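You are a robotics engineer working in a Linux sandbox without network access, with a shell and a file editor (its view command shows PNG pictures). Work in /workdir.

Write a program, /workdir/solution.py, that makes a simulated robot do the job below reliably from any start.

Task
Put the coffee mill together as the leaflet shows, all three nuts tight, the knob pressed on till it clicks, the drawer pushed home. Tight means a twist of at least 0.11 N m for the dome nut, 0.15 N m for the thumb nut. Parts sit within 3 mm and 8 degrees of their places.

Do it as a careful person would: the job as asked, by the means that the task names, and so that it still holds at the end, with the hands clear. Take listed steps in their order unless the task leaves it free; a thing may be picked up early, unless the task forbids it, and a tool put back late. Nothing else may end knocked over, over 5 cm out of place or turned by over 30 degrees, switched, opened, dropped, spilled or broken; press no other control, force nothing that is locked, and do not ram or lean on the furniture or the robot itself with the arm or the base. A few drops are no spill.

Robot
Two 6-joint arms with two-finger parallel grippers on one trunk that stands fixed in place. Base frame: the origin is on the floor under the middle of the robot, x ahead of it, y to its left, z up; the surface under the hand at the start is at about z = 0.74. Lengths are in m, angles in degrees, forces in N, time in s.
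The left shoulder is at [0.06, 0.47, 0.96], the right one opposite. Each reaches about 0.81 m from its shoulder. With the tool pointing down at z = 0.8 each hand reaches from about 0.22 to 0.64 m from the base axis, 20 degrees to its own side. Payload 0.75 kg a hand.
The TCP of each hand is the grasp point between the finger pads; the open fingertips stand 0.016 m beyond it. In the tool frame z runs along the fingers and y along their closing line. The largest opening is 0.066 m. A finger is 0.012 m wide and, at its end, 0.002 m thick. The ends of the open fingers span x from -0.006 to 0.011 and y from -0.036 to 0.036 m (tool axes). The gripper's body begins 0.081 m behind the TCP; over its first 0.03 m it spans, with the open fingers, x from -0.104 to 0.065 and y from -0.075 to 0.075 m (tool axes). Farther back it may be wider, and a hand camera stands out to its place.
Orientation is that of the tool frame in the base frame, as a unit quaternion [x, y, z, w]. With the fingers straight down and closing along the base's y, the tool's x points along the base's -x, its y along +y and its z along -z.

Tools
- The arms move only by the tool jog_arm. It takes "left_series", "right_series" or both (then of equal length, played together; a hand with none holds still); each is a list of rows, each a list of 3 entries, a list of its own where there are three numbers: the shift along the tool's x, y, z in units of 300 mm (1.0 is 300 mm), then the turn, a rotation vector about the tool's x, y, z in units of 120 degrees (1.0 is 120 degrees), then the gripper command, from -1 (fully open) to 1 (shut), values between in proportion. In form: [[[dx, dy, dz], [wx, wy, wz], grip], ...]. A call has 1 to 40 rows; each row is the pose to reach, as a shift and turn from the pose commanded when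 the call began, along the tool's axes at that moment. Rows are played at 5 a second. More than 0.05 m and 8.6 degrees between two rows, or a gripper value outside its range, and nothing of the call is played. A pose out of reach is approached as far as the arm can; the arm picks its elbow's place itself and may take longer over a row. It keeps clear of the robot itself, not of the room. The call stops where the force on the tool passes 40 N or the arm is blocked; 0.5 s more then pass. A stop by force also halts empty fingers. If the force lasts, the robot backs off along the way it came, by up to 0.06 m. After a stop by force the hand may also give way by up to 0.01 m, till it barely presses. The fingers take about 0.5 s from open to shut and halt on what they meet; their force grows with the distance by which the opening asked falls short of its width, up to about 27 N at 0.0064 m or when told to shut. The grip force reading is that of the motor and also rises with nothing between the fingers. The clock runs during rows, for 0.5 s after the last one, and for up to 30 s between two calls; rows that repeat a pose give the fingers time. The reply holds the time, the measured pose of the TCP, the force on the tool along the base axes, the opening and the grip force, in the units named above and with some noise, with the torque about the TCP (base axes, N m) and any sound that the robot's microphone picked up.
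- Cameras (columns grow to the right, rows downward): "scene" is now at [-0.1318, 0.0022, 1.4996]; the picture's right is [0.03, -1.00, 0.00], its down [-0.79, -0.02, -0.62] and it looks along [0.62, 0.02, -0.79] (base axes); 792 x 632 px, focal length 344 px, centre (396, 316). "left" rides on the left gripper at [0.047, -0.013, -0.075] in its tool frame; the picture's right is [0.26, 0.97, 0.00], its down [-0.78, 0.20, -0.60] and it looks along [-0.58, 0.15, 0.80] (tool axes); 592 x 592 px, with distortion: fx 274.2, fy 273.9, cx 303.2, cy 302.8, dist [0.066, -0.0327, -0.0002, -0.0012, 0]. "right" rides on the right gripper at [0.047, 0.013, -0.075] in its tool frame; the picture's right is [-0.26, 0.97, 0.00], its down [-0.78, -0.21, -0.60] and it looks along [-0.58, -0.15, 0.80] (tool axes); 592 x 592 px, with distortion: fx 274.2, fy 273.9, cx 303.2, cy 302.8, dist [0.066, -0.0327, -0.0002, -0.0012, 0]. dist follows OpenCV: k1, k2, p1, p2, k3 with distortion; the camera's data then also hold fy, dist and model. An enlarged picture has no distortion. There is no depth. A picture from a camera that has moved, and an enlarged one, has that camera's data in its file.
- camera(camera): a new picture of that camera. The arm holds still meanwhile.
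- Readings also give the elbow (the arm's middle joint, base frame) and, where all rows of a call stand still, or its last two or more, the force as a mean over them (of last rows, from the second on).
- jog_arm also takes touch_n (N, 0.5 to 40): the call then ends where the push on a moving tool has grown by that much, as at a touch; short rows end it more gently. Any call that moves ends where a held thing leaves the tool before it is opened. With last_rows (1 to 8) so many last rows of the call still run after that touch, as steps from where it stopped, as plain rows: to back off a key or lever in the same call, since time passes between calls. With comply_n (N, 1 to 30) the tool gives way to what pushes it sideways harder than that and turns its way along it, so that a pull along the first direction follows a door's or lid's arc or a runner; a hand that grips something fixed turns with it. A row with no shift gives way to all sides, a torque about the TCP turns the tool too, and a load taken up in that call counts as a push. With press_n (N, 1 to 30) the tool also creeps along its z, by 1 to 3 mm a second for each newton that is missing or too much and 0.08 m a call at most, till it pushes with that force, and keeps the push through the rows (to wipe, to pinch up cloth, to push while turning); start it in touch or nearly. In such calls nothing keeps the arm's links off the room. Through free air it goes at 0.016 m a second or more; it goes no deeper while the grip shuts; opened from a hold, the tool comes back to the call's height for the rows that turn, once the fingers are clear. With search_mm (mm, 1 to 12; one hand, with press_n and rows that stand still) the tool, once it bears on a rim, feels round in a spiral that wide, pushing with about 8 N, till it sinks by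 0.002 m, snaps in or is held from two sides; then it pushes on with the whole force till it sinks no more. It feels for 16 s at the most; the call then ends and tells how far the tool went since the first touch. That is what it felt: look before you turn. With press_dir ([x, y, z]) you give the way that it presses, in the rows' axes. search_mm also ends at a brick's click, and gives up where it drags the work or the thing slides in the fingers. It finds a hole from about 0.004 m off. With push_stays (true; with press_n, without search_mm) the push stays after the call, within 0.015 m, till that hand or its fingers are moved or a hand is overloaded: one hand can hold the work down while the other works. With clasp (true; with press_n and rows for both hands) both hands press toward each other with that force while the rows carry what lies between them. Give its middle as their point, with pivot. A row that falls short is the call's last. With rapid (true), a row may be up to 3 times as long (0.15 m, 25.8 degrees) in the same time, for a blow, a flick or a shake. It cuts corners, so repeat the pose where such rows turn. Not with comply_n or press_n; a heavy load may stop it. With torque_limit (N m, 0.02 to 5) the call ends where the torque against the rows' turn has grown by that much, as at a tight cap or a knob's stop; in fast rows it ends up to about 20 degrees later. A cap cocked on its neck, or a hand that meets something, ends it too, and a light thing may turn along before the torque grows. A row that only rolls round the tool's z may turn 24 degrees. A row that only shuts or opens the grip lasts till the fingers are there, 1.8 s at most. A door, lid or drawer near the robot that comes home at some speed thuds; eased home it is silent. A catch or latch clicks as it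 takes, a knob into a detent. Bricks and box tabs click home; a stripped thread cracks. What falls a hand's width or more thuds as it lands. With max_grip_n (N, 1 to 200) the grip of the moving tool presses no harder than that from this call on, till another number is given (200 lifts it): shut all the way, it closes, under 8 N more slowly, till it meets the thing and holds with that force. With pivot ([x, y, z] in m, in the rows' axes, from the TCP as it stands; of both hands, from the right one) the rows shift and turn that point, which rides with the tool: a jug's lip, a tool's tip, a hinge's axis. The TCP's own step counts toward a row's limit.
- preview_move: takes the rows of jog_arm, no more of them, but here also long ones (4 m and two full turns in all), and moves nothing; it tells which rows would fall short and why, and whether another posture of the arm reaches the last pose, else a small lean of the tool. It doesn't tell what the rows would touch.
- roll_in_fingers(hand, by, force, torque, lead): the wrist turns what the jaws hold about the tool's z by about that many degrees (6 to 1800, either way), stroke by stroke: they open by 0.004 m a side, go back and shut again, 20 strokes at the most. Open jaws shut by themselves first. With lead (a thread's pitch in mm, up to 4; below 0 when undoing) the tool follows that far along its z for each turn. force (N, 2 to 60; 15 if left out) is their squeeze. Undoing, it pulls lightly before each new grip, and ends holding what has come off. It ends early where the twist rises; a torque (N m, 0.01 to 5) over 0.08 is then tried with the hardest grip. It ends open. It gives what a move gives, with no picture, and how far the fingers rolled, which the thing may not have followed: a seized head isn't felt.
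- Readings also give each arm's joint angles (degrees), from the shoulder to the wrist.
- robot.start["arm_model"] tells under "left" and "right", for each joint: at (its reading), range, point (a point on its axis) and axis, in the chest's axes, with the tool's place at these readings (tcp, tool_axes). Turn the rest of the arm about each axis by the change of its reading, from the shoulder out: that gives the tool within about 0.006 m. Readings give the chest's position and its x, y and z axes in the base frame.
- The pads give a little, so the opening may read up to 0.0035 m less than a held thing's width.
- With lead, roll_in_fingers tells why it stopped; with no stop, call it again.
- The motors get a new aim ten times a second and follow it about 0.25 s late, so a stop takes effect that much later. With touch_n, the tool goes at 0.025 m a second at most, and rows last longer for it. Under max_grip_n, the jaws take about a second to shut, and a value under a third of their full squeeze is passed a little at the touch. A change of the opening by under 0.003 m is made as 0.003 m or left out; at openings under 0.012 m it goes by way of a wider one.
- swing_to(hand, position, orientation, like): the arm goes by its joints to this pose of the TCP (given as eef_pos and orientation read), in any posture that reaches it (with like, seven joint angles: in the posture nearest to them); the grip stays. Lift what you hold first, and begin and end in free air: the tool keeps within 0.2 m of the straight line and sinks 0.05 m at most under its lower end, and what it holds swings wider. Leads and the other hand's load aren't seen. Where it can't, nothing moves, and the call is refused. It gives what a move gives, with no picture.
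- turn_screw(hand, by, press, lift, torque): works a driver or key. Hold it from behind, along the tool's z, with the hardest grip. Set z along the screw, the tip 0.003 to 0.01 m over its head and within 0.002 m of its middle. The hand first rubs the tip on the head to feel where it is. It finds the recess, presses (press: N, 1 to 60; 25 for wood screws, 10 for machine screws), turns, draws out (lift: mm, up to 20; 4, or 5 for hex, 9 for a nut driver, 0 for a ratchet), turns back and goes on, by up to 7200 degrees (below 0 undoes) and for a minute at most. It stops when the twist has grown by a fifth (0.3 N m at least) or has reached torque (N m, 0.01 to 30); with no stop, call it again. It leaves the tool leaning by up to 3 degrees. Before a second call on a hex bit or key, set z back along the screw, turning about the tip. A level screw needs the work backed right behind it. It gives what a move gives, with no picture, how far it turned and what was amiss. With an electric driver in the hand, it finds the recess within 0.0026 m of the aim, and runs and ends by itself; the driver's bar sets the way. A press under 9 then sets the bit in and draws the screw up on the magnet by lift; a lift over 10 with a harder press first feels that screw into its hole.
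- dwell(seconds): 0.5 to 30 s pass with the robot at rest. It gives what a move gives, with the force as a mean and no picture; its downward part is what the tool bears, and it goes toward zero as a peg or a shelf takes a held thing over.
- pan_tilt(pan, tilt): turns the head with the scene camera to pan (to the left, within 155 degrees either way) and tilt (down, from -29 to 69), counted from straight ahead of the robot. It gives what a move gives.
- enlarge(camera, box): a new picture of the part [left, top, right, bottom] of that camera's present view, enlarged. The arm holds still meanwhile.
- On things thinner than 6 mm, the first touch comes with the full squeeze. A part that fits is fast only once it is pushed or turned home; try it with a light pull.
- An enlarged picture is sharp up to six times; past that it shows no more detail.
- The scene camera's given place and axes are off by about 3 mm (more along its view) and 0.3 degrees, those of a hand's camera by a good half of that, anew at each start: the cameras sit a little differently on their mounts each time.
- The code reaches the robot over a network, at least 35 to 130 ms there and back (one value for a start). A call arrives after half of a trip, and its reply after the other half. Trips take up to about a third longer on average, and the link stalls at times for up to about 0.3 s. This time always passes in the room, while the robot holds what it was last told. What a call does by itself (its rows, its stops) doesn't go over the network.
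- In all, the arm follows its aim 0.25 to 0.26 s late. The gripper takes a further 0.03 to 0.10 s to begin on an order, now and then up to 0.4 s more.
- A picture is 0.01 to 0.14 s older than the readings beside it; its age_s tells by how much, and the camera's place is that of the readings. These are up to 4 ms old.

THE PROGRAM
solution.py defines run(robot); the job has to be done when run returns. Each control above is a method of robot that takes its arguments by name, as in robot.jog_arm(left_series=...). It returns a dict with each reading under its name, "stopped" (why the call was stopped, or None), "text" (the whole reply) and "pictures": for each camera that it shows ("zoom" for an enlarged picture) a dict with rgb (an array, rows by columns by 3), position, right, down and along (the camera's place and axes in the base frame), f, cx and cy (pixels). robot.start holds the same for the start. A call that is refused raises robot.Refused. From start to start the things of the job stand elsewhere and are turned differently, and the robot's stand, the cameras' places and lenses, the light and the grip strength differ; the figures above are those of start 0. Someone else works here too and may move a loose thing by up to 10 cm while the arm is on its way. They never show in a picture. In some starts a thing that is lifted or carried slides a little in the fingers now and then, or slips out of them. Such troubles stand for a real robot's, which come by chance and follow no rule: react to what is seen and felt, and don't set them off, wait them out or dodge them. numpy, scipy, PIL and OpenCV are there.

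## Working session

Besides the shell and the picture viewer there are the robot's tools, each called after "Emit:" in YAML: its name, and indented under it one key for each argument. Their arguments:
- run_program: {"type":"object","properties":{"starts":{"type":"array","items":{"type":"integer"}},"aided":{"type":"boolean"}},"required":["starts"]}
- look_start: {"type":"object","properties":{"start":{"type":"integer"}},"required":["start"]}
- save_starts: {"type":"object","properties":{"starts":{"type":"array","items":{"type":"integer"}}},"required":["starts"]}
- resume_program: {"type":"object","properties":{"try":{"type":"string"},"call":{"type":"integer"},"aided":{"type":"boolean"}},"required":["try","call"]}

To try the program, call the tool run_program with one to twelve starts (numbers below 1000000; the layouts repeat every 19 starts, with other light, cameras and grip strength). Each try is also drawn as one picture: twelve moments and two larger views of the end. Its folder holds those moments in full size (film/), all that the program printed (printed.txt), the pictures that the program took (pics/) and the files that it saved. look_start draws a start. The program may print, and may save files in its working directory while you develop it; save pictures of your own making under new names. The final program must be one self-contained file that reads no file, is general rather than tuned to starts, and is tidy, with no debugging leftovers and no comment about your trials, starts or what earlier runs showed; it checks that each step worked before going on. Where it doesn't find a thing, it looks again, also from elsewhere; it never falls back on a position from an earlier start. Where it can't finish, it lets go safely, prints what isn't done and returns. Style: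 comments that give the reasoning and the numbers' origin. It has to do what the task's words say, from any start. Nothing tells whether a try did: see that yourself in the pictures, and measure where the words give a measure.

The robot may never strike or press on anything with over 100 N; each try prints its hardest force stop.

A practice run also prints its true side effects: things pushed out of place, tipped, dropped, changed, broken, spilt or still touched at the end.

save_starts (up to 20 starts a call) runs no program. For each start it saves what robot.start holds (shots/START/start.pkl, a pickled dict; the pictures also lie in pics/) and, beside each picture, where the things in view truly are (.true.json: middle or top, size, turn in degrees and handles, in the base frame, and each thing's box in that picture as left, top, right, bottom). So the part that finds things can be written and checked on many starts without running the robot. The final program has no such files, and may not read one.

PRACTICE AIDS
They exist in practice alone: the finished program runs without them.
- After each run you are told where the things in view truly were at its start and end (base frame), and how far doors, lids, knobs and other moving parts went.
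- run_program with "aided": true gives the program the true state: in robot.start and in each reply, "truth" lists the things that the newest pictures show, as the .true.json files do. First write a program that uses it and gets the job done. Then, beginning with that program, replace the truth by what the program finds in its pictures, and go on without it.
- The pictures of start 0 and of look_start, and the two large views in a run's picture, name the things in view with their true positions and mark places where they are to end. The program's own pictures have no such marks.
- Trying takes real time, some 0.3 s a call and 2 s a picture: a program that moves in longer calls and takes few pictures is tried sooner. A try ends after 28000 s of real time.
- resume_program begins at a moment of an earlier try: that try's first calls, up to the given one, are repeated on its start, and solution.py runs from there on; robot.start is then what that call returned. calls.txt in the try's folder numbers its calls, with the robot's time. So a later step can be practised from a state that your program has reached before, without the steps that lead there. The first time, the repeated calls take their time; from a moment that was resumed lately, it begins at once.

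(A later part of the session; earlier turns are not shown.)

```bash
cd /workdir; cat src/e_arm.py src/h_hands.py
```

```text
# ---------------------------------------------------------------- arms

class Linkage:
    """Kinematics of one arm: waist, shoulder, elbow and a ball wrist (roll, pitch, roll)."""

    JOINTS = [0, 1, 3, 4, 5, 6]  # the third of the seven readings is a dummy

    def __init__(self, model, chest):
        at = np.array(model["at"]) * DEG
        points = np.array(model["point"]) + chest
        self.shoulder = points[1]
        self.upper = norm(points[3] - points[1])
        self.fore = norm(points[5] - points[3])
        self.hand = norm(np.array(model["tcp"]) + chest - points[5])
        # The upper arm is cranked forward by this angle.
        self.crank = np.arctan2(norm((points[3] - points[1])[:2]), (points[3] - points[1])[2]) - at[1]
        # The left arm counts its turning joints the other way round.
        way = np.sign(model["axis"][0][2])
        self.signs = np.array([way, 1, 1, way, 1, way])
        self.limits = np.array(model["range"])[self.JOINTS].T * DEG

    def frames(self, q):
        """Poses of the forearm, from the elbow along z, and of the tool."""
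        q = q * self.signs
        waist = rot((0, 0, q[0]))
        elbow = self.shoulder + waist @ rot((0, q[1] + self.crank, 0))[:, 2] * self.upper
        fore = waist @ rot((0, q[1] + q[2], 0))
        tool = fore @ rot((0, 0, q[3])) @ rot((0, q[4], 0)) @ rot((0, 0, q[5]))
        return pose(fore, elbow), pose(tool, elbow + fore[:, 2] * self.fore + tool[:, 2] * self.hand)

    def forward(self, q):
        return self.frames(q)[1]

    def inverse(self, tools):
        """Joint angles for any array of tool poses, elbow up and forearm least rolled; NaN out of reach."""
        x, y, z = np.moveaxis(tools[..., :3, 3] - tools[..., :3, 2] * self.hand - self.shoulder, -1, 0)
        span = np.sqrt(x * x + y * y + z * z)
        span = np.where((span > 0.1) & (span < self.upper + self.fore), span, np.nan)
        lift = np.arccos((self.upper ** 2 + span ** 2 - self.fore ** 2) / (2 * self.upper * span))
        elbow = np.arccos((span ** 2 - self.upper ** 2 - self.fore ** 2) / (2 * self.upper * self.fore)) + self.crank
        waist, shoulder = np.arctan2(y, x), np.arctan2(np.hypot(x, y), z) - lift - self.crank
        rest = about(1, -shoulder - elbow) @ about(2, -waist) @ tools[..., :3, :3]
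        roll = wrap(np.arctan2(rest[..., 1, 2], rest[..., 0, 2]), np.pi)
        rest = about(2, -roll) @ rest
        pitch, turn = np.arctan2(rest[..., 0, 2], rest[..., 2, 2]), np.arctan2(rest[..., 1, 0], rest[..., 1, 1])
        return np.stack([waist, shoulder, elbow, roll, pitch, turn], -1) * self.signs

    def margin(self, q):
        """How far the posture is from the joints' ends, a stretched elbow and a straight wrist. Near a
        straight wrist the robot may choose the posture with the forearm turned over."""
        ends = np.minimum(q - self.limits[0], self.limits[1] - q).min(-1) - DEG
        return np.min([ends, q[..., 2] - self.crank - 6 * DEG, q[..., 4] - 12 * DEG, 85 * DEG - abs(q[..., 3])], 0)


class Arm:
    """One arm. pose and posture are the true ones, as far as the calibration knows them."""

    ROW_SHIFT, ROW_TURN = 0.045, 8 * DEG  # just under the robot's limits for one row
    OPEN = 0.066
    SHOULDER = np.array([0, -1, 0, 0, 0, 0])  # the change of posture that raises the whole arm
    # How far the command has to lead each joint before it follows, backward and forward
    # (measured by stepping each joint). The shoulder also sags under the arm's weight.
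    STICKING = np.array([[-0.12, -2.0, -0.6, -0.15, -0.3, -0.15], [0.12, -0.35, 0.05, 0.1, 0.1, 0.15]]) * DEG
    FIRM = 8  # N; in a free descent the joints' friction alone reads as 4 to 7 N
    WOUND_UP = 0.022  # the waist and the wrist are soft: this far ahead, the command pushes with about 11 N
    parent = None

    def __init__(self, robot, side):
        start = robot.start
        self.robot, self.side = robot, side
        self.links = Linkage(start["arm_model"][side], np.array(start["chest position"]))
        self.zero = np.zeros(6)  # true joint angles less the read ones
        self.heard = ""  # the sounds that the replies have told of
        self.note(start)
        self.command, self.opening = self.read.copy(), self.OPEN
        self.lens = Picture(start["pictures"][side])
        self.given_mount = inv(self.read) @ self.lens.given
        self.mount = self.fit_mount(self.lens)

    def fit_mount(self, picture):
        """The camera's true place on the hand, from the fingers' edges. It is given about 2 mm off."""
        spread = np.array([2 * MM] * 3 + [0.17 * DEG] * 3)
        sights = [Sight(picture, FINGER, lambda x, at=at: inv(nudged(self.given_mount, x)) @ at, solid=False)
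                  for _, at in self.pieces(np.eye(4), self.gap)[:2]]
        return nudged(self.given_mount, refine(sights, search(sights, np.zeros(6), np.diag(spread)), spread)[0])

    def note(self, reply):
        side = self.side
        self.joints = np.array(reply[side + "_joint angles"])[Linkage.JOINTS] * DEG
        self.gap, self.force = reply[side + "_finger_gap"], np.array(reply[side + "_wrist_force"])
        self.torque = np.array(reply[side + "_torque"])
        self.heard += "".join(line for line in reply["text"].splitlines() if "heard" in line)
        self.settle(pose(Rotation.from_quat(reply[side + "_orientation"]).as_matrix(), reply[side + "_eef_pos"]))

    def settle(self, read):
        self.read = read
        self.pose = self.local = self.corrected(read, self.joints, self.zero)
        # The pose is given more finely than the joint angles.
        exact, rough = self.links.inverse(self.pose), self.joints + self.zero
        self.posture = exact if np.abs(exact - rough).max() < DEG else rough

    def corrected(self, read, joints, zero):
        return self.links.forward(joints + zero) @ inv(self.links.forward(joints)) @ read

    @staticmethod
    def pieces(tool, gap):
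        """The fingers and the hand, as (shape, pose)."""
        return [(FINGER, tool @ np.diag([1, side, 1, 1]) @ shift(y=gap / 2)) for side in (1, -1)] + [(HAND, tool)]

    def body(self, q, gap):
        """The same with the forearm, in a posture."""
        forearm, tool = self.links.frames(q)
        return self.pieces(tool, gap) + [(FOREARM, forearm)]

    def strain(self, tools):
        """How awkward each tool pose is; infinite out of reach. The arm errs most along the line from
        its shoulder, the more the farther it is stretched, so the jaws had best close across that line."""
        q = self.links.inverse(tools) - self.zero
        bend, margin = q[..., 2] - self.links.crank, self.links.margin(q)
        strain = (np.maximum(50 * DEG - bend, 0) / (25 * DEG)) ** 2 + (q[..., 3] / (50 * DEG)) ** 2 \
            + (np.maximum(35 * DEG - q[..., 4], 0) / (20 * DEG)) ** 2 + (q[..., 5] / (110 * DEG)) ** 2
        return np.where(margin > DEG, strain + (np.maximum(10 * DEG - margin, 0) / (4 * DEG)) ** 2, np.inf)

    def reach(self, tool):
        q = self.links.inverse(tool)
        if not self.links.margin(q - self.zero) > 0:
            raise Trouble(f"the {self.side} hand cannot reach there")
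        return q

    # -------- moves

    def jog(self, commands, openings, **options):
        """Play commanded poses, each with its opening of the jaws. Tells whether all were played."""
        moves = [inv(self.command) @ command for command in commands]
        rows = [[(m[:3, 3] / 0.3).round(7).tolist(), (rotvec(m) / (120 * DEG)).round(7).tolist(),
                 float(np.clip(1 - 2 * opening / self.OPEN, -1, 1))] for m, opening in zip(moves, openings)]
        reply = self.robot.jog_arm(**{self.side + "_series": rows}, **options)
        self.note(reply)
        self.command, self.opening = commands[-1], openings[-1]
        self.twist, self.stopped = -self.torque @ self.pose[:3, 2], reply["stopped"] or ""
        if self.stopped or "out of reach" in reply["text"]:
            self.hold()
            return False
        return True

    def play(self, commands, **options):
        """The same for any number of poses, with rows added where a step is too long."""
        poses = []
        for goal in commands:
            last = poses[-1] if poses else self.command
            step = offset(last, goal)
            poses += between(last, goal, int(max(norm(step[:3]) / self.ROW_SHIFT, norm(step[3:]) / self.ROW_TURN)) + 1)
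        return all(self.jog(poses[first:first + 40], [self.opening] * 40, **options) for first in range(0, len(poses), 40))

    def press(self, way, force, **options):
        """Push along way with a force for a moment, then ease off."""
        self.jog([self.command] * 6, [self.opening] * 6, press_n=force, press_dir=(way @ self.command[:3, :3]).tolist(), **options)
        self.hold()

    def aim(self, command):
        """A short step to a commanded pose. It scatters by 0.1 mm where a jogged row scatters by 0.4 mm."""
        self.command = command
        try:
            reply = self.robot.swing_to(
                hand=self.side, position=command[:3, 3].tolist(), like=np.insert(self.links.inverse(command) / DEG, 2, 0).tolist(),
                orientation=Rotation.from_matrix(command[:3, :3]).as_quat().tolist())
        except self.robot.Refused as refusal:
            raise Trouble(f"the {self.side} arm refuses a step ({refusal})") from None
        self.note(reply)
        return not reply["stopped"]

    def at_ease(self, q):
        """The command under which the arm stays in a posture and presses on nothing."""
        return self.links.forward(q - self.zero + self.STICKING.mean(0))

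    def hold(self):
        """Rest where the arm is. This also makes the command known again after a stop."""
        self.aim(self.at_ease(self.posture))

    def follow(self, postures, speed=0.2):
        """Pass through the postures, setting off and arriving gently: the soft joints would swing."""
        postures = np.array([self.posture, *postures])
        poses = [self.links.forward(q) for q in postures]
        steps = [offset(a, b) for a, b in zip(poses, poses[1:])]
        # A turn of one radian takes as long as 0.28 m of way.
        length = np.r_[0, np.cumsum([max(norm(s[:3]), 0.28 * norm(s[3:]), 1e-6) for s in steps])]
        rows = int(length[-1] / speed * 5) + 4
        pace = np.minimum(np.minimum(np.arange(rows) + 0.5, rows - np.arange(rows) - 0.5), 3.5)
        marks = np.r_[0, np.cumsum(pace)] / pace.sum() * length[-1]
        path = np.array([np.interp(marks, length, joint) for joint in postures.T]).T
        change = np.diff(path, axis=0)
        share = np.minimum(np.abs(change) / np.abs(change).max(1, keepdims=True).clip(1e-9) * 5, 1)
        lead = np.where(change > 0, self.STICKING[1], self.STICKING[0]) * share
        if not self.play([self.links.forward(q) for q in path[1:] + lead - self.zero]):
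            raise Trouble(f"the {self.side} arm was stopped on its way")

    def line(self, goal, speed=0.1):
        """Go straight to a tool pose, or as far toward it as the arm reaches."""
        postures = self.links.inverse(np.array(between(self.pose, goal, 12)))
        self.follow(postures[np.cumprod(self.links.margin(postures - self.zero) > 0) > 0], speed)

    def rise(self, height):
        self.line(shift(z=height) @ self.pose)

    def set_opening(self, opening):
        self.opening = min(opening, self.OPEN)
        self.play([self.command])

    def push(self, way):
        """How far the command is ahead of the tool along way: friction, and what the tool presses on."""
        return (self.command[:3, 3] - self.read[:3, 3]) @ way

    def miss(self, goal, point):
        """What is missing for a point of the tool to be where it is at the goal."""
        return carry(goal, point) - carry(self.pose, point)

    def step(self, move, turn, point, swing):
        """A short step of a point of the tool. A joint that turns back first sticks. The shoulder sticks
        for up to 2 degrees, so it waits instead, and the wrist makes up for it by a slight tilt. With swing,
        the elbow waits as well. The waist sticks for 0.1 degrees either way, which is added."""
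        here, changes = self.links.forward(self.posture), self.posture + 1e-4 * np.eye(6)
        rates = np.array([offset(here @ shift(*point), self.links.forward(q) @ shift(*point)) for q in changes]).T / 1e-4
        # 0.1 mm off the place counts as much as 0.5 degrees of tilt.
        weights = np.repeat([1 / (0.1 * MM), 1 / (0.5 * DEG)], 3)
        rates, wanted = rates * weights[:, None], np.r_[move, turn] * weights
        change = np.linalg.solve(rates, wanted)
        if swing or change[1] < 0 and move[2] < -0.5 * MM:
            change = np.linalg.lstsq(rates * [1, 0, not swing, 1, 1, 1], wanted, rcond=None)[0]
        command, way = self.links.inverse(self.command), np.sign(change[0])
        slack = max(0.08 * DEG - way * (command - self.links.inverse(self.read))[0], 0)
        change[0] += way * slack * min(abs(change[0]) / (0.03 * DEG), 1)
        return self.aim(self.links.forward(command + change))

    def creep(self, goal, point=PAD, way=-UP, fine=18 * MM, pace=2 * MM, gain=0.5, exact=np.inf, swing=False):
        """Bring a point of the tool to its place at the goal along way, and tell how far short it stopped.

        The arm is only exact while it keeps going one way in even steps, so the last, fine part of the
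        way goes at that pace. Each step mends a share (gain) of the sideways miss. On the last 3 mm the
        steps shorten while that miss is more than exact. On a level way the shoulder and the elbow stick
        for 6 mm and more; swing does without them, for a way across the line from the shoulder."""
        lefts, lead = [], self.links.inverse(self.command) - self.links.inverse(self.read)
        if way[2] < -0.5 and lead[1] < -1.1 * DEG:
            # The shoulder would stick till its command has come round.
            self.aim(self.links.forward(self.links.inverse(self.command) + self.SHOULDER * (lead[1] + 0.7 * DEG)))
        for _ in range(80):
            miss = self.miss(goal, point)
            left = miss @ way
            across, turn = miss - left * way, offset(self.pose, goal)[3:]
            print('   creep', (miss / MM).round(1), (offset(self.pose, goal)[3:] / DEG).round(1), 'lead', (self.command[:3, 3] - self.read[:3, 3]) / MM, 'f', self.force)  # dev
            waiting = left < 3 * MM and norm(across) > exact and left > -MM
            if left < 0.4 * pace and not waiting:
                break
            lefts.append((left, self.push(way)))
            # Something is in the way when the command runs ahead while the tool stands still.
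            stalled = any(old - left < 1.2 * MM and lefts[-1][1] - push > 2.5 * MM for old, push in lefts[-5:])
            if stalled and (self.push(way) > self.WOUND_UP if swing else self.force @ -way > self.FIRM):
                break
            if left > fine + 6 * MM and not swing:
< truncated 53 characters >) + 0.9 * across
                pivot = self.command[:3, 3] + self.pose[:3, :3] @ point
                moved = self.play(between(self.command, nudged(self.command, np.r_[move, 0.8 * turn], pivot), 2))
            else:
                moved = self.step(way * (0.6 * MM if waiting else pace) + gain * across, 0.8 * gain * turn, point, swing)
            if not moved:
                self.hold()
                break
        return self.miss(goal, point) @ way


# ---------------------------------------------------------------- picking and putting

HOVER = 0.045  # a descent this long lets the arm settle on its line, and the camera sees past the part
# Where a thing is to go: to any of the goals, by a descent from height. The hand also has to be free
# with the thing moved as in "also", and of the pieces in "shun". grips and arms narrow the choice.
Target = namedtuple("Target", "goals height also grips arms shun", defaults=(HOVER, (), None, None, ()))
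Plan = namedtuple("Plan", "arm grip goal cost")


class Hands:
    """Chooses how to hold a thing, picks it up and puts it down."""

    def __init__(self, bench, survey):
        self.bench, self.survey = bench, survey

    @staticmethod
    def effort(arm, tools, height):
        """Strain at the tool poses and above them, and a charge for tilting the hand."""
        strain = np.maximum(arm.strain(tools), arm.strain(shift(z=height) @ tools))
        lowest = (tools[..., 2, :3] @ HAND.corners.T).min(-1) + tools[..., 2, 3]
        return np.where(lowest > TABLE, strain + ((np.pi - lean_of(tools)) / (40 * DEG)) ** 2, np.inf)

    def room(self, arm, tool, width, height, obstacles, least=1.5 * MM):
        """The wider of two openings with which the hand can come down on a tool pose, else None."""
        for spare in (16 * MM, 8 * MM)[width == CASE.grips[0].width:]:
            gap = min(width + spare, arm.OPEN)
            rooms = (self.bench.clearance(arm, arm.links.inverse(shift(z=z) @ tool), gap, obstacles, 0.01)
                     for z in np.r_[0, 0.008, np.arange(0.02, height, 0.02), height])
            if all(table > least - MM and rest > least for table, rest in rooms):
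                return gap
        return None

    def plan(self, thing, start, target, limit=np.inf, alone=False):
        """The easiest way to take a thing from start to a target in one grip, or None. With start None
        the thing is held already. With alone, the other things do not count."""
        kind, goals, arms = thing.kind, np.array(target.goals), target.arms or self.bench.arms
        options = target.grips or kind.grips_at(start)
        tools, moves = np.array([grip.tool for grip in options]), [np.eye(4), *target.also]
        costs = np.array([np.mean([self.effort(arm, goals[:, None] @ move @ tools, target.height) for move in moves], 0)
                          + (0 if start is None else self.effort(arm, start @ tools, HOVER)) for arm in arms])
        others, known = [] if alone else self.bench.obstacles(thing, *self.bench.arms), {}

        def free(arm, place, grip, height, shun=()):
            tool = place @ grip.tool
            key = (arm, *tool.round(4).flat)
            if key not in known:
                itself = [] if start is None else [(kind.shape, place)]
                known[key] = self.room(arm, tool, grip.width, height, [*others, *itself, *shun]) is not None
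            return known[key]

        for index in np.argsort(costs, axis=None)[:np.count_nonzero(costs < limit)]:
            a, n, g = np.unravel_index(index, costs.shape)
            arm, grip = arms[a], options[g]
            if (start is None or free(arm, start, grip, HOVER)) and all(
                    free(arm, goals[n] @ move, grip, target.height, target.shun) for move in moves):
                return Plan(arm, grip, goals[n], costs[a, n, g])
        return None

    # -------- taking and letting go

    def close_look(self, arm, thing, shifts):
        """Measure a loose thing in this arm's own frame."""
        if thing.kind is CASE:
            doubt, picture = Doubt(thing, shifts * 0.8, (0.6, 0.6, 1.5)), self.bench.snap(arm)
        else:
            margin = np.array(list(product((-1, 1), (-1, 1), (0,)))) * 2 * shifts * MM
            picture = self.bench.snap(arm, (thing.corners[:, None] + margin).reshape(-1, 3))
            turning = thing.kind.period or not upright(thing.pose)
            doubt = Doubt(thing, (shifts, shifts, 1.5), (0.5, 0.5, shifts if turning else 0), thing.corners.mean(0))
        before = thing.local
        if self.bench.measure([picture], [doubt])[thing] < 0.5:
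            thing.local = before
            self.survey.refuted.append((thing.kind, before))
            raise Trouble(f"the {thing.kind.name} is not where it was seen")

    def pick(self, thing, plan):
        """Close the jaws on a thing. It is looked at again on the way down, as it may have been moved."""
        arm, grip = plan.arm, plan.grip
        arm.opening = arm.OPEN
        for _ in range(3):
            aimed = thing.pose @ grip.tool
            self.bench.travel(arm, shift(z=HOVER) @ aimed)
            self.close_look(arm, thing, 5)
            change = offset(aimed, thing.pose @ grip.tool)
            if norm(change[:2]) < 8 * MM and norm(change[3:]) < 10 * DEG:
                break
        arm.reach(thing.pose @ grip.tool)
        opening = self.room(arm, thing.pose @ grip.tool, grip.width, HOVER, self.bench.obstacles(), least=-2 * MM)
        if opening is None:
            raise Trouble(f"there is no room for the fingers round the {thing.kind.name}")
        arm.opening = opening
        arm.creep(shift(z=18 * MM) @ thing.pose @ grip.tool, fine=0, pace=4 * MM)
        self.close_look(arm, thing, 2)
        tool = thing.pose @ grip.tool
        if arm.creep(tool, fine=np.inf, pace=3 * MM) > 3 * MM:
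            raise Trouble(f"the fingers met something above the {thing.kind.name}")
        print('pick', thing.kind.name, arm.side, 'miss', ((inv(tool) @ arm.pose)[:3, 3] / MM).round(1), (rotvec(inv(tool) @ arm.pose) / DEG).round(1))  # dev
        arm.set_opening(0.0)
        print('gap', arm.gap, grip.width)  # dev
        # The pads give, so the opening reads up to 3.5 mm less than the width.
        if not -5 * MM < arm.gap - grip.width < 2.5 * MM:
            raise Trouble(f"the jaws missed the {thing.kind.name}")
        thing.attach(arm)
        if thing.kind is not CASE:
            # The jaws have drawn the part into their middle.
            thing.local = shift(y=-carry(thing.local @ grip.tool, PAD)[1]) @ thing.local

    def lift(self, thing, plan):
        self.pick(thing, plan)
        self.bench.retreat(plan.arm, HOVER)
        if not self.see_held(thing):
            raise Trouble(f"the {thing.kind.name} has slipped in the fingers")

    @staticmethod
    def held_doubt(thing, scale=1.0):
        """A held thing can slide along the pads and swing about the closing line."""
        return Doubt(thing, np.array([2, 0.5, 2]) * scale, np.array([1.5, 4, 4 if thing.kind.period else 1]) * scale, PAD)

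    def see_held(self, thing):
        """Measure how a thing sits in the fingers. Tells whether it could be made out."""
        arm, before = thing.parent, thing.local
        if arm.gap < 3 * MM:
            raise Trouble(f"the {thing.kind.name} has slipped out of the fingers")
        picture, tries = self.bench.snap(arm, thing.corners), []
        for scale in (1, 3):
            thing.local = before
            tries.append((self.bench.measure([picture], [self.held_doubt(thing, scale)])[thing], thing.local))
            if tries[-1][0] > 0.7:
                break
        support, local = max(tries, key=lambda fit: fit[0])
        thing.local = local if support > 0.4 else before
        return support > 0.4

    def let_go(self, arm, *but):
        """Open as wide as there is room for, because the arm swings by 4 mm as it starts upward."""
        others = self.bench.obstacles(*but)
        arm.set_opening(arm.gap + next((spare for spare in (24 * MM, 16 * MM) if self.bench.clearance(
            arm, arm.posture, arm.gap + spare, others, 0.01)[1] > 3 * MM), 10 * MM))
        self.bench.retreat(arm, HOVER)
        arm.opening = arm.OPEN

    def release(self, thing, parent=None):
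        arm = thing.parent
        arm.hold()
        thing.attach(parent)
        self.let_go(arm, thing)

    # -------- moving things about the table

    def free_spots(self, thing, rest, keep_out=()):
        """For each free place on the table, the poses that a thing can have there in that rest.
        Places near to it, to the mill and to the robot come first."""
        shape = thing.kind.shape
        rest = shift(*-carry(rest, shape.middle)[:2], TABLE) @ rest
        turned = np.array(twins(np.eye(4), 0)) @ rest
        outlines = np.array([carry(spot, shape.skin[::3])[:, :2] for spot in turned])
        others = self.bench.obstacles(thing) + list(keep_out)
        taken = KDTree(np.vstack([carry(at, other.skin)[:, :2] for other, at in others]))
        ends = thing.pose[:2, 3], self.bench.the(CASE).pose[:2, 3]
        places = product(np.arange(0.26, 0.6, 0.03), np.arange(-0.45, 0.46, 0.03))
        for x, y in sorted(places, key=lambda p: norm(p - ends[0]) + norm(p - ends[1]) + 2 * abs(p[0] - 0.33)):
            free = self.survey.on_table(outlines + (x, y), 0.025).all(1)
            free &= np.isinf(taken.query(outlines + (x, y), distance_upper_bound=0.03)[0]).all(1)
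            spots = list(shift(x, y) @ turned[free])
            if spots and gap_between([(shape, spots[0])], others, 0.02) >= 0.02:
                yield spots

    @staticmethod
    def rest_of(thing):
        return min(thing.kind.rests, key=lambda rest: abs(lean_of(rest) - lean_of(thing.pose)))

    def set_down(self, thing, goal):
        """Lower a held thing till the table bears it, and let go."""
        arm = thing.parent
        self.bench.travel(arm, shift(z=HOVER) @ goal @ inv(thing.local))
        self.see_held(thing)
        left = arm.creep(shift(z=-3 * MM) @ goal @ inv(thing.local), thing.local[:3, 3], fine=10 * MM, pace=2.5 * MM)
        print('down', left / MM)  # dev
        self.release(thing)
        thing.local = goal

    def set_aside(self, thing, keep_out=(), shun=()):
        """Take a loose or held thing to a free spot, off the pieces in keep_out, where the hand has
        room even with the pieces in shun."""
        arm = thing.parent
        for limit in (6, np.inf):
            if arm is None:
                for spots in self.free_spots(thing, self.rest_of(thing), keep_out):
                    plan = self.plan(thing, thing.pose, Target(spots, shun=shun), limit)
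                    if plan is not None:
                        self.lift(thing, plan)
                        return self.set_down(thing, plan.goal)
            else:
                for rest in thing.kind.rests:
                    for spots in self.free_spots(thing, rest):
                        # If it has slid, the fingertips may touch the table a little before it does.
                        spots = shift(z=4 * MM) @ np.array(spots)
                        plan = self.plan(thing, None, Target(spots, grips=[Grip(inv(thing.local), arm.gap)], arms=[arm]), limit)
                        if plan is not None:
                            return self.set_down(thing, plan.goal)
        raise Trouble(f"there is no free spot for the {thing.kind.name}")

    def fetch(self, thing, target):
        """Lift a thing with a grip that suits the target. While there is none, it is first set down
        where another grip or the other hand can take it."""
        if thing.local is None:
            raise Trouble(f"the {thing.kind.name} is not to be seen")
        for _ in range(4):
            plan = self.plan(thing, thing.pose, target)
            # Setting down and picking up again is reckoned as an effort of 2.
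            step = self.relay(thing, target, plan.cost - 2 if plan else np.inf) if plan is None or plan.cost > 4.5 else None
            if step is None and plan is None:
                break
            if step is None:
                print('plan', thing.kind.name, plan.arm.side, round(plan.cost, 2), 'tilt', round(180 - lean_of(thing.pose @ plan.grip.tool) / DEG), round(180 - lean_of(plan.grip.tool) / DEG))  # dev
                self.lift(thing, plan)
                return plan
            print('relay', thing.kind.name, step.arm.side, step.goal[:3, 3] / MM, round(lean_of(step.goal) / DEG), round(step.cost, 1))  # dev
            self.lift(thing, step)
            self.set_down(thing, step.goal)
        raise Trouble(f"no hand can take the {thing.kind.name} to its place")

    def estimator(self, thing, target):
        """A function that tells for many poses at once the least effort between each and the target.
        Whether the hand has room is checked at the target only."""
        plans = [self.plan(thing, None, target._replace(grips=[grip], arms=[arm]), 10)
                 for arm, grip in product(self.bench.arms, target.grips)]
        return lambda poses: np.min([np.full(len(poses), np.inf)] + [
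            plan.cost + self.effort(plan.arm, poses @ plan.grip.tool, HOVER) for plan in plans if plan], 0)

    def relay(self, thing, target, limit):
        """A plan to the spot by way of which the target is reached with the least effort, if that is under
        limit. Where there is no such spot, the thing is taken to where it is easy to handle."""
        kind, choices = thing.kind, []
        if lean_of(thing.pose) > 150 * DEG:
            # A thing on its head is tipped onto its side, about the line that suits a hand best.
            thing.local = min(twins(thing.pose, kind.period), key=lambda p: min(
                self.effort(arm, p @ spin(y=40 * DEG), HOVER) for arm in self.bench.arms))
        there = self.estimator(thing, Target([thing.pose], grips=kind.grips_at(thing.pose)))
        for rest in kind.rests[:2 - upright(thing.pose)]:
            spots = np.array(sum(self.free_spots(thing, rest), []))
            onward = self.estimator(thing, target._replace(grips=target.grips or kind.grips_at(rest)))(spots)
            handy = np.linalg.norm(np.abs(spots[:, :2, 3]) - (0.35, 0.25), axis=1)
            choices += zip(there(spots), onward, handy, spots)
        best = None
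        for first, second, _, spot in sorted(choices, key=lambda choice: choice[0] + choice[1])[:600:3]:
            if first + second >= limit:
                break
            plan = self.plan(thing, thing.pose, Target([spot]), limit - second)
            onward = plan and self.plan(thing, spot, target, limit - plan.cost)
            if onward:
                best, limit = plan, plan.cost + onward.cost - 0.5
        if limit == np.inf:
            spots = [choice[3] for choice in sorted(choices, key=lambda choice: choice[0] + 30 * choice[2])[:100]]
            return self.plan(thing, thing.pose, Target(spots))
        return best
```

```bash
cd /workdir; for s in 5 6 1; do echo == $s; awk '/^plan drawer/{p=1} p' runs/038_start$s/log.txt | grep -v "creep\|opening\|rated\| fit " | cut -c1-160 | head -70; done
```

```text
== 5
plan drawer left 3.68 tilt 28 28
pick drawer left miss [ 1.  -0.1  1.7] [ 0.  -0.1  0.2]
gap 0.0554 0.056600000000000004
slant -0.12256014853410904 1.0
  TRUE drawer [   6.7 -174.1   22. ] yaw 6 tilt 1 | mine [   5.7 -172.5   23.5] 6 | case [339.   8.] 135.0
drawer [   5.7 -110.5   13.5] [-0.2  0.6  5.7]
drawer [  6.5 -92.8   1.9] [-0.1  0.   6. ]
  TRUE drawer [   4.6 -156.4   10. ] yaw 6 tilt 0 | mine [   7.  -160.3   12. ] 6 | case [339.   8.] 135.0
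drawer [  7.  -98.3   2. ] [-0.   0.   6.1]
drawer [  7.2 -85.5   0.2] [0.6 0.1 6.4]
drawer [  9.6 -85.6  -0. ] [ 0.9 -0.1  5.5]
drawer [  7.1 -68.9  -0.2] [0.9 0.4 3. ]
  TRUE drawer [   3.7 -129.     7. ] yaw 3 tilt 2 | mine [   4.3 -130.2    8.9] 2 | case [338.   7.] 135.0
drawer [  4.3 -68.2  -1.1] [3.  0.1 2.4]
drawer [  0.1 -35.7  -0.7] [1.7 1.1 0.2]
  TRUE drawer [  -0.2 -101.5    8. ] yaw 0 tilt 2 | mine [  -3.5 -103.7    9.2] -1 | case [335.   3.] 134.0
drawer [ -3.5 -41.7  -0.8] [ 3.2 -0.1 -0.7]
drawer [ -2.1 -41.8  -0.2] [ 3.  -0.1 -0.9]
  TRUE drawer [  -0.2 -102.9    8. ] yaw 0 tilt 2 | mine [  -2.1 -102.9    9.5] 0 | case [335.   3.] 134.0
drawer [ -2.1 -40.9  -0.5] [ 3.4 -0.  -0.4]
  TRUE drawer [ -0.8 -63.3  10. ] yaw 0 tilt 0 | mine [ -0.4 -62.4  10. ] 0 | case [331.  -1.] 134.0
drawer [-0.4 -0.4  0. ] [-0.2 -0.1  0.1]
=== s03 at call 313 t 386.8 cpu 49
The mill is put together.
== 6
plan drawer left 3.82 tilt 28 28
pick drawer left miss [2.  2.5 2.7] [-0.5  0.1  0.4]
gap 0.0554 0.056600000000000004
slant -0.17504985697822975 1.0
  TRUE drawer [   9.9 -169.3   23. ] yaw 6 tilt 1 | mine [   9.3 -169.4   25.8] 5 | case [399. 127.] 147.0
drawer [   9.3 -107.4   15.8] [ 0.8 -0.5  5.3]
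drawer [  7.5 -89.4   1.4] [0.1 0.  5.8]
  TRUE drawer [   7.9 -151.6    9. ] yaw 6 tilt 1 | mine [   7.3 -154.4   10.7] 6 | case [399. 127.] 147.0
drawer [  7.3 -92.4   0.7] [1.4 0.2 5.5]
drawer [  7.8 -86.5   0.8] [ 1.3 -0.   5.3]
drawer [ 10.2 -86.5  -0.3] [ 0.3 -1.   5.8]
drawer [  6.1 -70.4  -0.5] [ 0.4 -0.1  2.8]
  TRUE drawer [   5.7 -129.7    6. ] yaw 4 tilt 3 | mine [   5.7 -131.5    8.2] 3 | case [399. 127.] 147.0
drawer [  5.7 -69.5  -1.8] [3.9 0.  2.8]
drawer [ -0.5 -53.1  -2. ] [2.  1.6 0.1]
  TRUE drawer [  -1.  -117.3    6. ] yaw 0 tilt 3 | mine [  -1.1 -115.8    7.7] -1 | case [398. 124.] 147.0
drawer [ -1.1 -53.8  -2.3] [ 4.4  0.2 -0.7]
drawer [ -0.5 -34.6  -0.7] [ 1.4 -0.6 -1. ]
  TRUE drawer [ -1.4 -98.4   8. ] yaw 0 tilt 2 | mine [  0.9 -98.5   9.1] -1 | case [398. 124.] 147.0
drawer [  0.9 -36.5  -0.9] [ 3.2 -0.4 -0.6]
drawer [  1.4 -35.3  -0.4] [ 3.1 -0.3 -0.7]
  TRUE drawer [ -2.5 -97.6  10. ] yaw -1 tilt 0 | mine [  1.1 -97.6   9.8] 0 | case [398. 124.] 147.0
drawer [  1.1 -35.6  -0.2] [ 2.4 -0.3 -0.1]
  TRUE drawer [ -1.2 -62.9  10. ] yaw 0 tilt 0 | mine [ -0.3 -62.8  10.7] 0 | case [396. 121.] 146.0
drawer [-0.3 -0.8  0.7] [-0.4 -0.1  0. ]
=== s03 at call 241 t 302.9 cpu 40
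The mill is put together.
== 1
plan drawer right 4.35 tilt 28 28
pick drawer right miss [-0.  -2.8 -1. ] [ 0.6 -0.  -0.3]
gap 0.0554 0.056600000000000004
slant -0.12937267502908648 -1.0
  TRUE drawer [ -13.3 -172.3   22. ] yaw -7 tilt 1 | mine [  -9.9 -172.2   24.2] -6 | case [357.  29.] 48.0
drawer [  -9.9 -110.2   14.2] [-0.7  0.5 -5.9]
drawer [ -6.3 -91.8   1.8] [-0.1 -0.2 -6. ]
  TRUE drawer [  -8.2 -155.6   10. ] yaw -7 tilt 1 | mine [  -6.1 -159.5   11.7] -6 | case [357.  29.] 48.0
drawer [ -6.1 -97.5   1.7] [ 0.9  0.1 -5.9]
drawer [ -6.1 -86.    1.3] [-0.1  0.5 -5.7]
drawer [ -9.2 -86.4   0.8] [-0.1  1.1 -5.1]
drawer [ -5.8 -70.1   0.3] [-0.3  0.2 -2.7]
  TRUE drawer [  -5.2 -128.9    7. ] yaw -4 tilt 2 | mine [  -4.3 -131.4    9.1] -3 | case [356.  29.] 48.0
drawer [ -4.3 -69.4  -0.9] [ 3.  -0.4 -2.6]
drawer [ -0.5 -56.3  -1. ] [ 0.6 -1.7 -0.9]
  TRUE drawer [  -0.7 -115.7    6. ] yaw -1 tilt 3 | mine [   0.7 -117.6    8. ] 0 | case [356.  30.] 48.0
drawer [  0.7 -55.6  -2. ] [ 4.2 -0.2  0. ]
drawer [  1.  -40.    0.6] [-0.3 -0.2  0.4]
  TRUE drawer [   0.6 -100.2    8. ] yaw 0 tilt 1 | mine [   2.2 -102.     9.8] 1 | case [356.  31.] 48.0
drawer [  2.2 -40.   -0.2] [2.2 0.3 1.2]
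drawer [  1.3 -38.7   0.5] [2.  0.3 1.3]
  TRUE drawer [   0.6 -100.2    8. ] yaw 0 tilt 2 | mine [   1.4 -101.     9.7] 1 | case [356.  31.] 48.0
drawer [  1.4 -39.   -0.3] [3.2 0.4 0.9]
  TRUE drawer [  0.5 -62.6  10. ] yaw 0 tilt 0 | mine [  0.3 -62.9  10.1] 0 | case [350.  36.] 48.0
drawer [ 0.3 -0.9  0.1] [-1.3  0.1  0.1]
=== s03 at call 219 t 278.6 cpu 38
The mill is put together.
```

```bash
cd /workdir; grep -v "creep\|opening\|rated" runs/038_start10/log.txt | tail -32 | cut -c1-200; cat runs/038_start10/printed.txt | tail; tail -12 runs/038_start10/calls.txt | cut -c1-250; grep -n "def compare" -A28 dev/hooks.py
```

```text
  TRUE drawer [  -3.6 -135.7    0. ] yaw -2 tilt 6 | mine [  -4.7 -136.     4.2] -3 | case [369. -48.] 141.0
drawer [ -4.7 -74.   -5.8] [ 6.5 -0.3 -2.8]
drawer [ -1.8 -72.4  -5.4] [ 3.6 -0.9 -0.1]
 fit 61 call 664 t 650.2: case [ 0.2 0.5 -0. ] [ 0.1 0. -0.1]; drawer [ 0.1 0. -0.5] [-0.4 -3.6 0.3] | case:0.98(311)/1.00(4) drawer:0.83(372)/0.84(370)
  TRUE drawer [  -0.9 -134.5   -1. ] yaw 0 tilt 7 | mine [  -1.2 -133.8    3.2] 0 | case [369. -48.] 141.0
drawer [ -1.2 -71.8  -6.8] [ 7.1 -0.3 -0.2]
   [666 jog_arm] stopped in row 6 (left hand): the force on the tool passed its limit at 40 N (the readings are from after the stop); the commanded pose is now the measured one stops so far: 1, the ha
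   [667 swing_to] None stops so far: 1, the hardest at 40 N
Trouble: the left arm was stopped on its way.
   [668 swing_to] None stops so far: 1, the hardest at 40 N
   [669 jog_arm] None stops so far: 1, the hardest at 40 N
   [670 jog_arm] None stops so far: 1, the hardest at 40 N
   [671 jog_arm] None stops so far: 1, the hardest at 40 N
 fit 62 call 672 t 667.6: drawer [-0.1 -0.1 2.9] [-0.6 13.1 -1.2] | drawer:0.29(388)
 fit 63 call 672 t 667.6: drawer [-3.1 1.9 6.9] [ 1.4 21.7 -0.3] | drawer:0.60(381)
   [673 jog_arm] None stops so far: 1, the hardest at 40 N
   [674 jog_arm] None stops so far: 1, the hardest at 40 N
   [675 jog_arm] None stops so far: 1, the hardest at 40 N
   [676 swing_to] None stops so far: 1, the hardest at 40 N
   [677 swing_to] None stops so far: 1, the hardest at 40 N
   [678 swing_to] None stops so far: 1, the hardest at 40 N
   [679 swing_to] None stops so far: 1, the hardest at 40 N
   [680 swing_to] None stops so far: 1, the hardest at 40 N
   [681 swing_to] None stops so far: 1, the hardest at 40 N
   [682 swing_to] None stops so far: 1, the hardest at 40 N
down -0.2639456098993964
   [683 swing_to] None stops so far: 1, the hardest at 40 N
   [684 jog_arm] None stops so far: 1, the hardest at 40 N
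   [685 jog_arm] None stops so far: 1, the hardest at 40 N
   [686 swing_to] None stops so far: 1, the hardest at 40 N
   [687 jog_arm] None stops so far: 1, the hardest at 40 N
Not done: the drawer pushed home.
Trouble: the drawer does not go into the opening.
Trouble: the drawer does not go into the opening.
Trouble: the left arm was stopped on its way.
Not done: the drawer pushed home.
calls 687 t 685.5 pics 123 cpu 97
676 672.6 s swing_to
677 673.4 s swing_to
678 674.2 s swing_to
679 675.0 s swing_to
680 675.8 s swing_to
681 676.6 s swing_to
682 677.4 s swing_to
683 678.2 s swing_to
684 679.2 s jog_arm
685 681.0 s jog_arm
686 681.8 s swing_to
687 685.5 s jog_arm
122:def compare(self, thing):
123-    T = [t for t in self.bench.robot.truth if t['centre'][0] < 1]
124-    cases = [t for t in T if TRUE_NAMES.get(t['name']) is CASE]
125-    own = [t for t in T if TRUE_NAMES.get(t['name']) is thing.kind]
126-    if cases and own:
127-        C = true_pose(cases[0]); mine = inv(self.case.pose) @ thing.pose
128-        if abs(wrap(yaw_of(C) - yaw_of(self.case.pose))) > 1.5: C = C @ spin(z=np.pi)
129-        t = min(own, key=lambda t: norm(offset(inv(C) @ true_pose(t), mine)[:3])); L = inv(C) @ true_pose(t)
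130-        print('  TRUE', thing.kind.name, L[:3, 3] / MM, 'yaw', round(yaw_of(L) / DEG), 'tilt', t['tilt'], '| mine', mine[:3, 3] / MM, round(yaw_of(mine) / DEG), '| case', C[:2, 3] / MM, round(yaw_of(C) / DEG, 1))
131-Mill.compare = compare
132-
133-import builtins
134-LOG = []
135-def print(*a, **k):
136-    if not LOG: LOG.append(open('log.txt', 'w') if not globals().get('OFFLINE') else OFFLINE)
137-    builtins.print(*a, **k, file=LOG[0], flush=True)
138-    if a and isinstance(a[0], str) and a[0].startswith(('Trouble', 'Not done', 'The mill')): builtins.print(*a, **k)
139-
140-
141-def run(robot):
142-    spy = Spy(robot)
143-    try:
144-        if 'BLOB' in globals():
145-            JOB.append(load_state(BLOB, spy)); JOB[0].bench.tell(robot.start) if 'left_eef_pos' in robot.start else None
146-        else:
147-            JOB.append(Job(spy))
148-        if 'LAST' in globals():
149-            steps = JOB[0].steps()[:LAST]; JOB[0].steps = lambda: steps
150-        JOB[0].run(globals().get('FIRST', 0))
```

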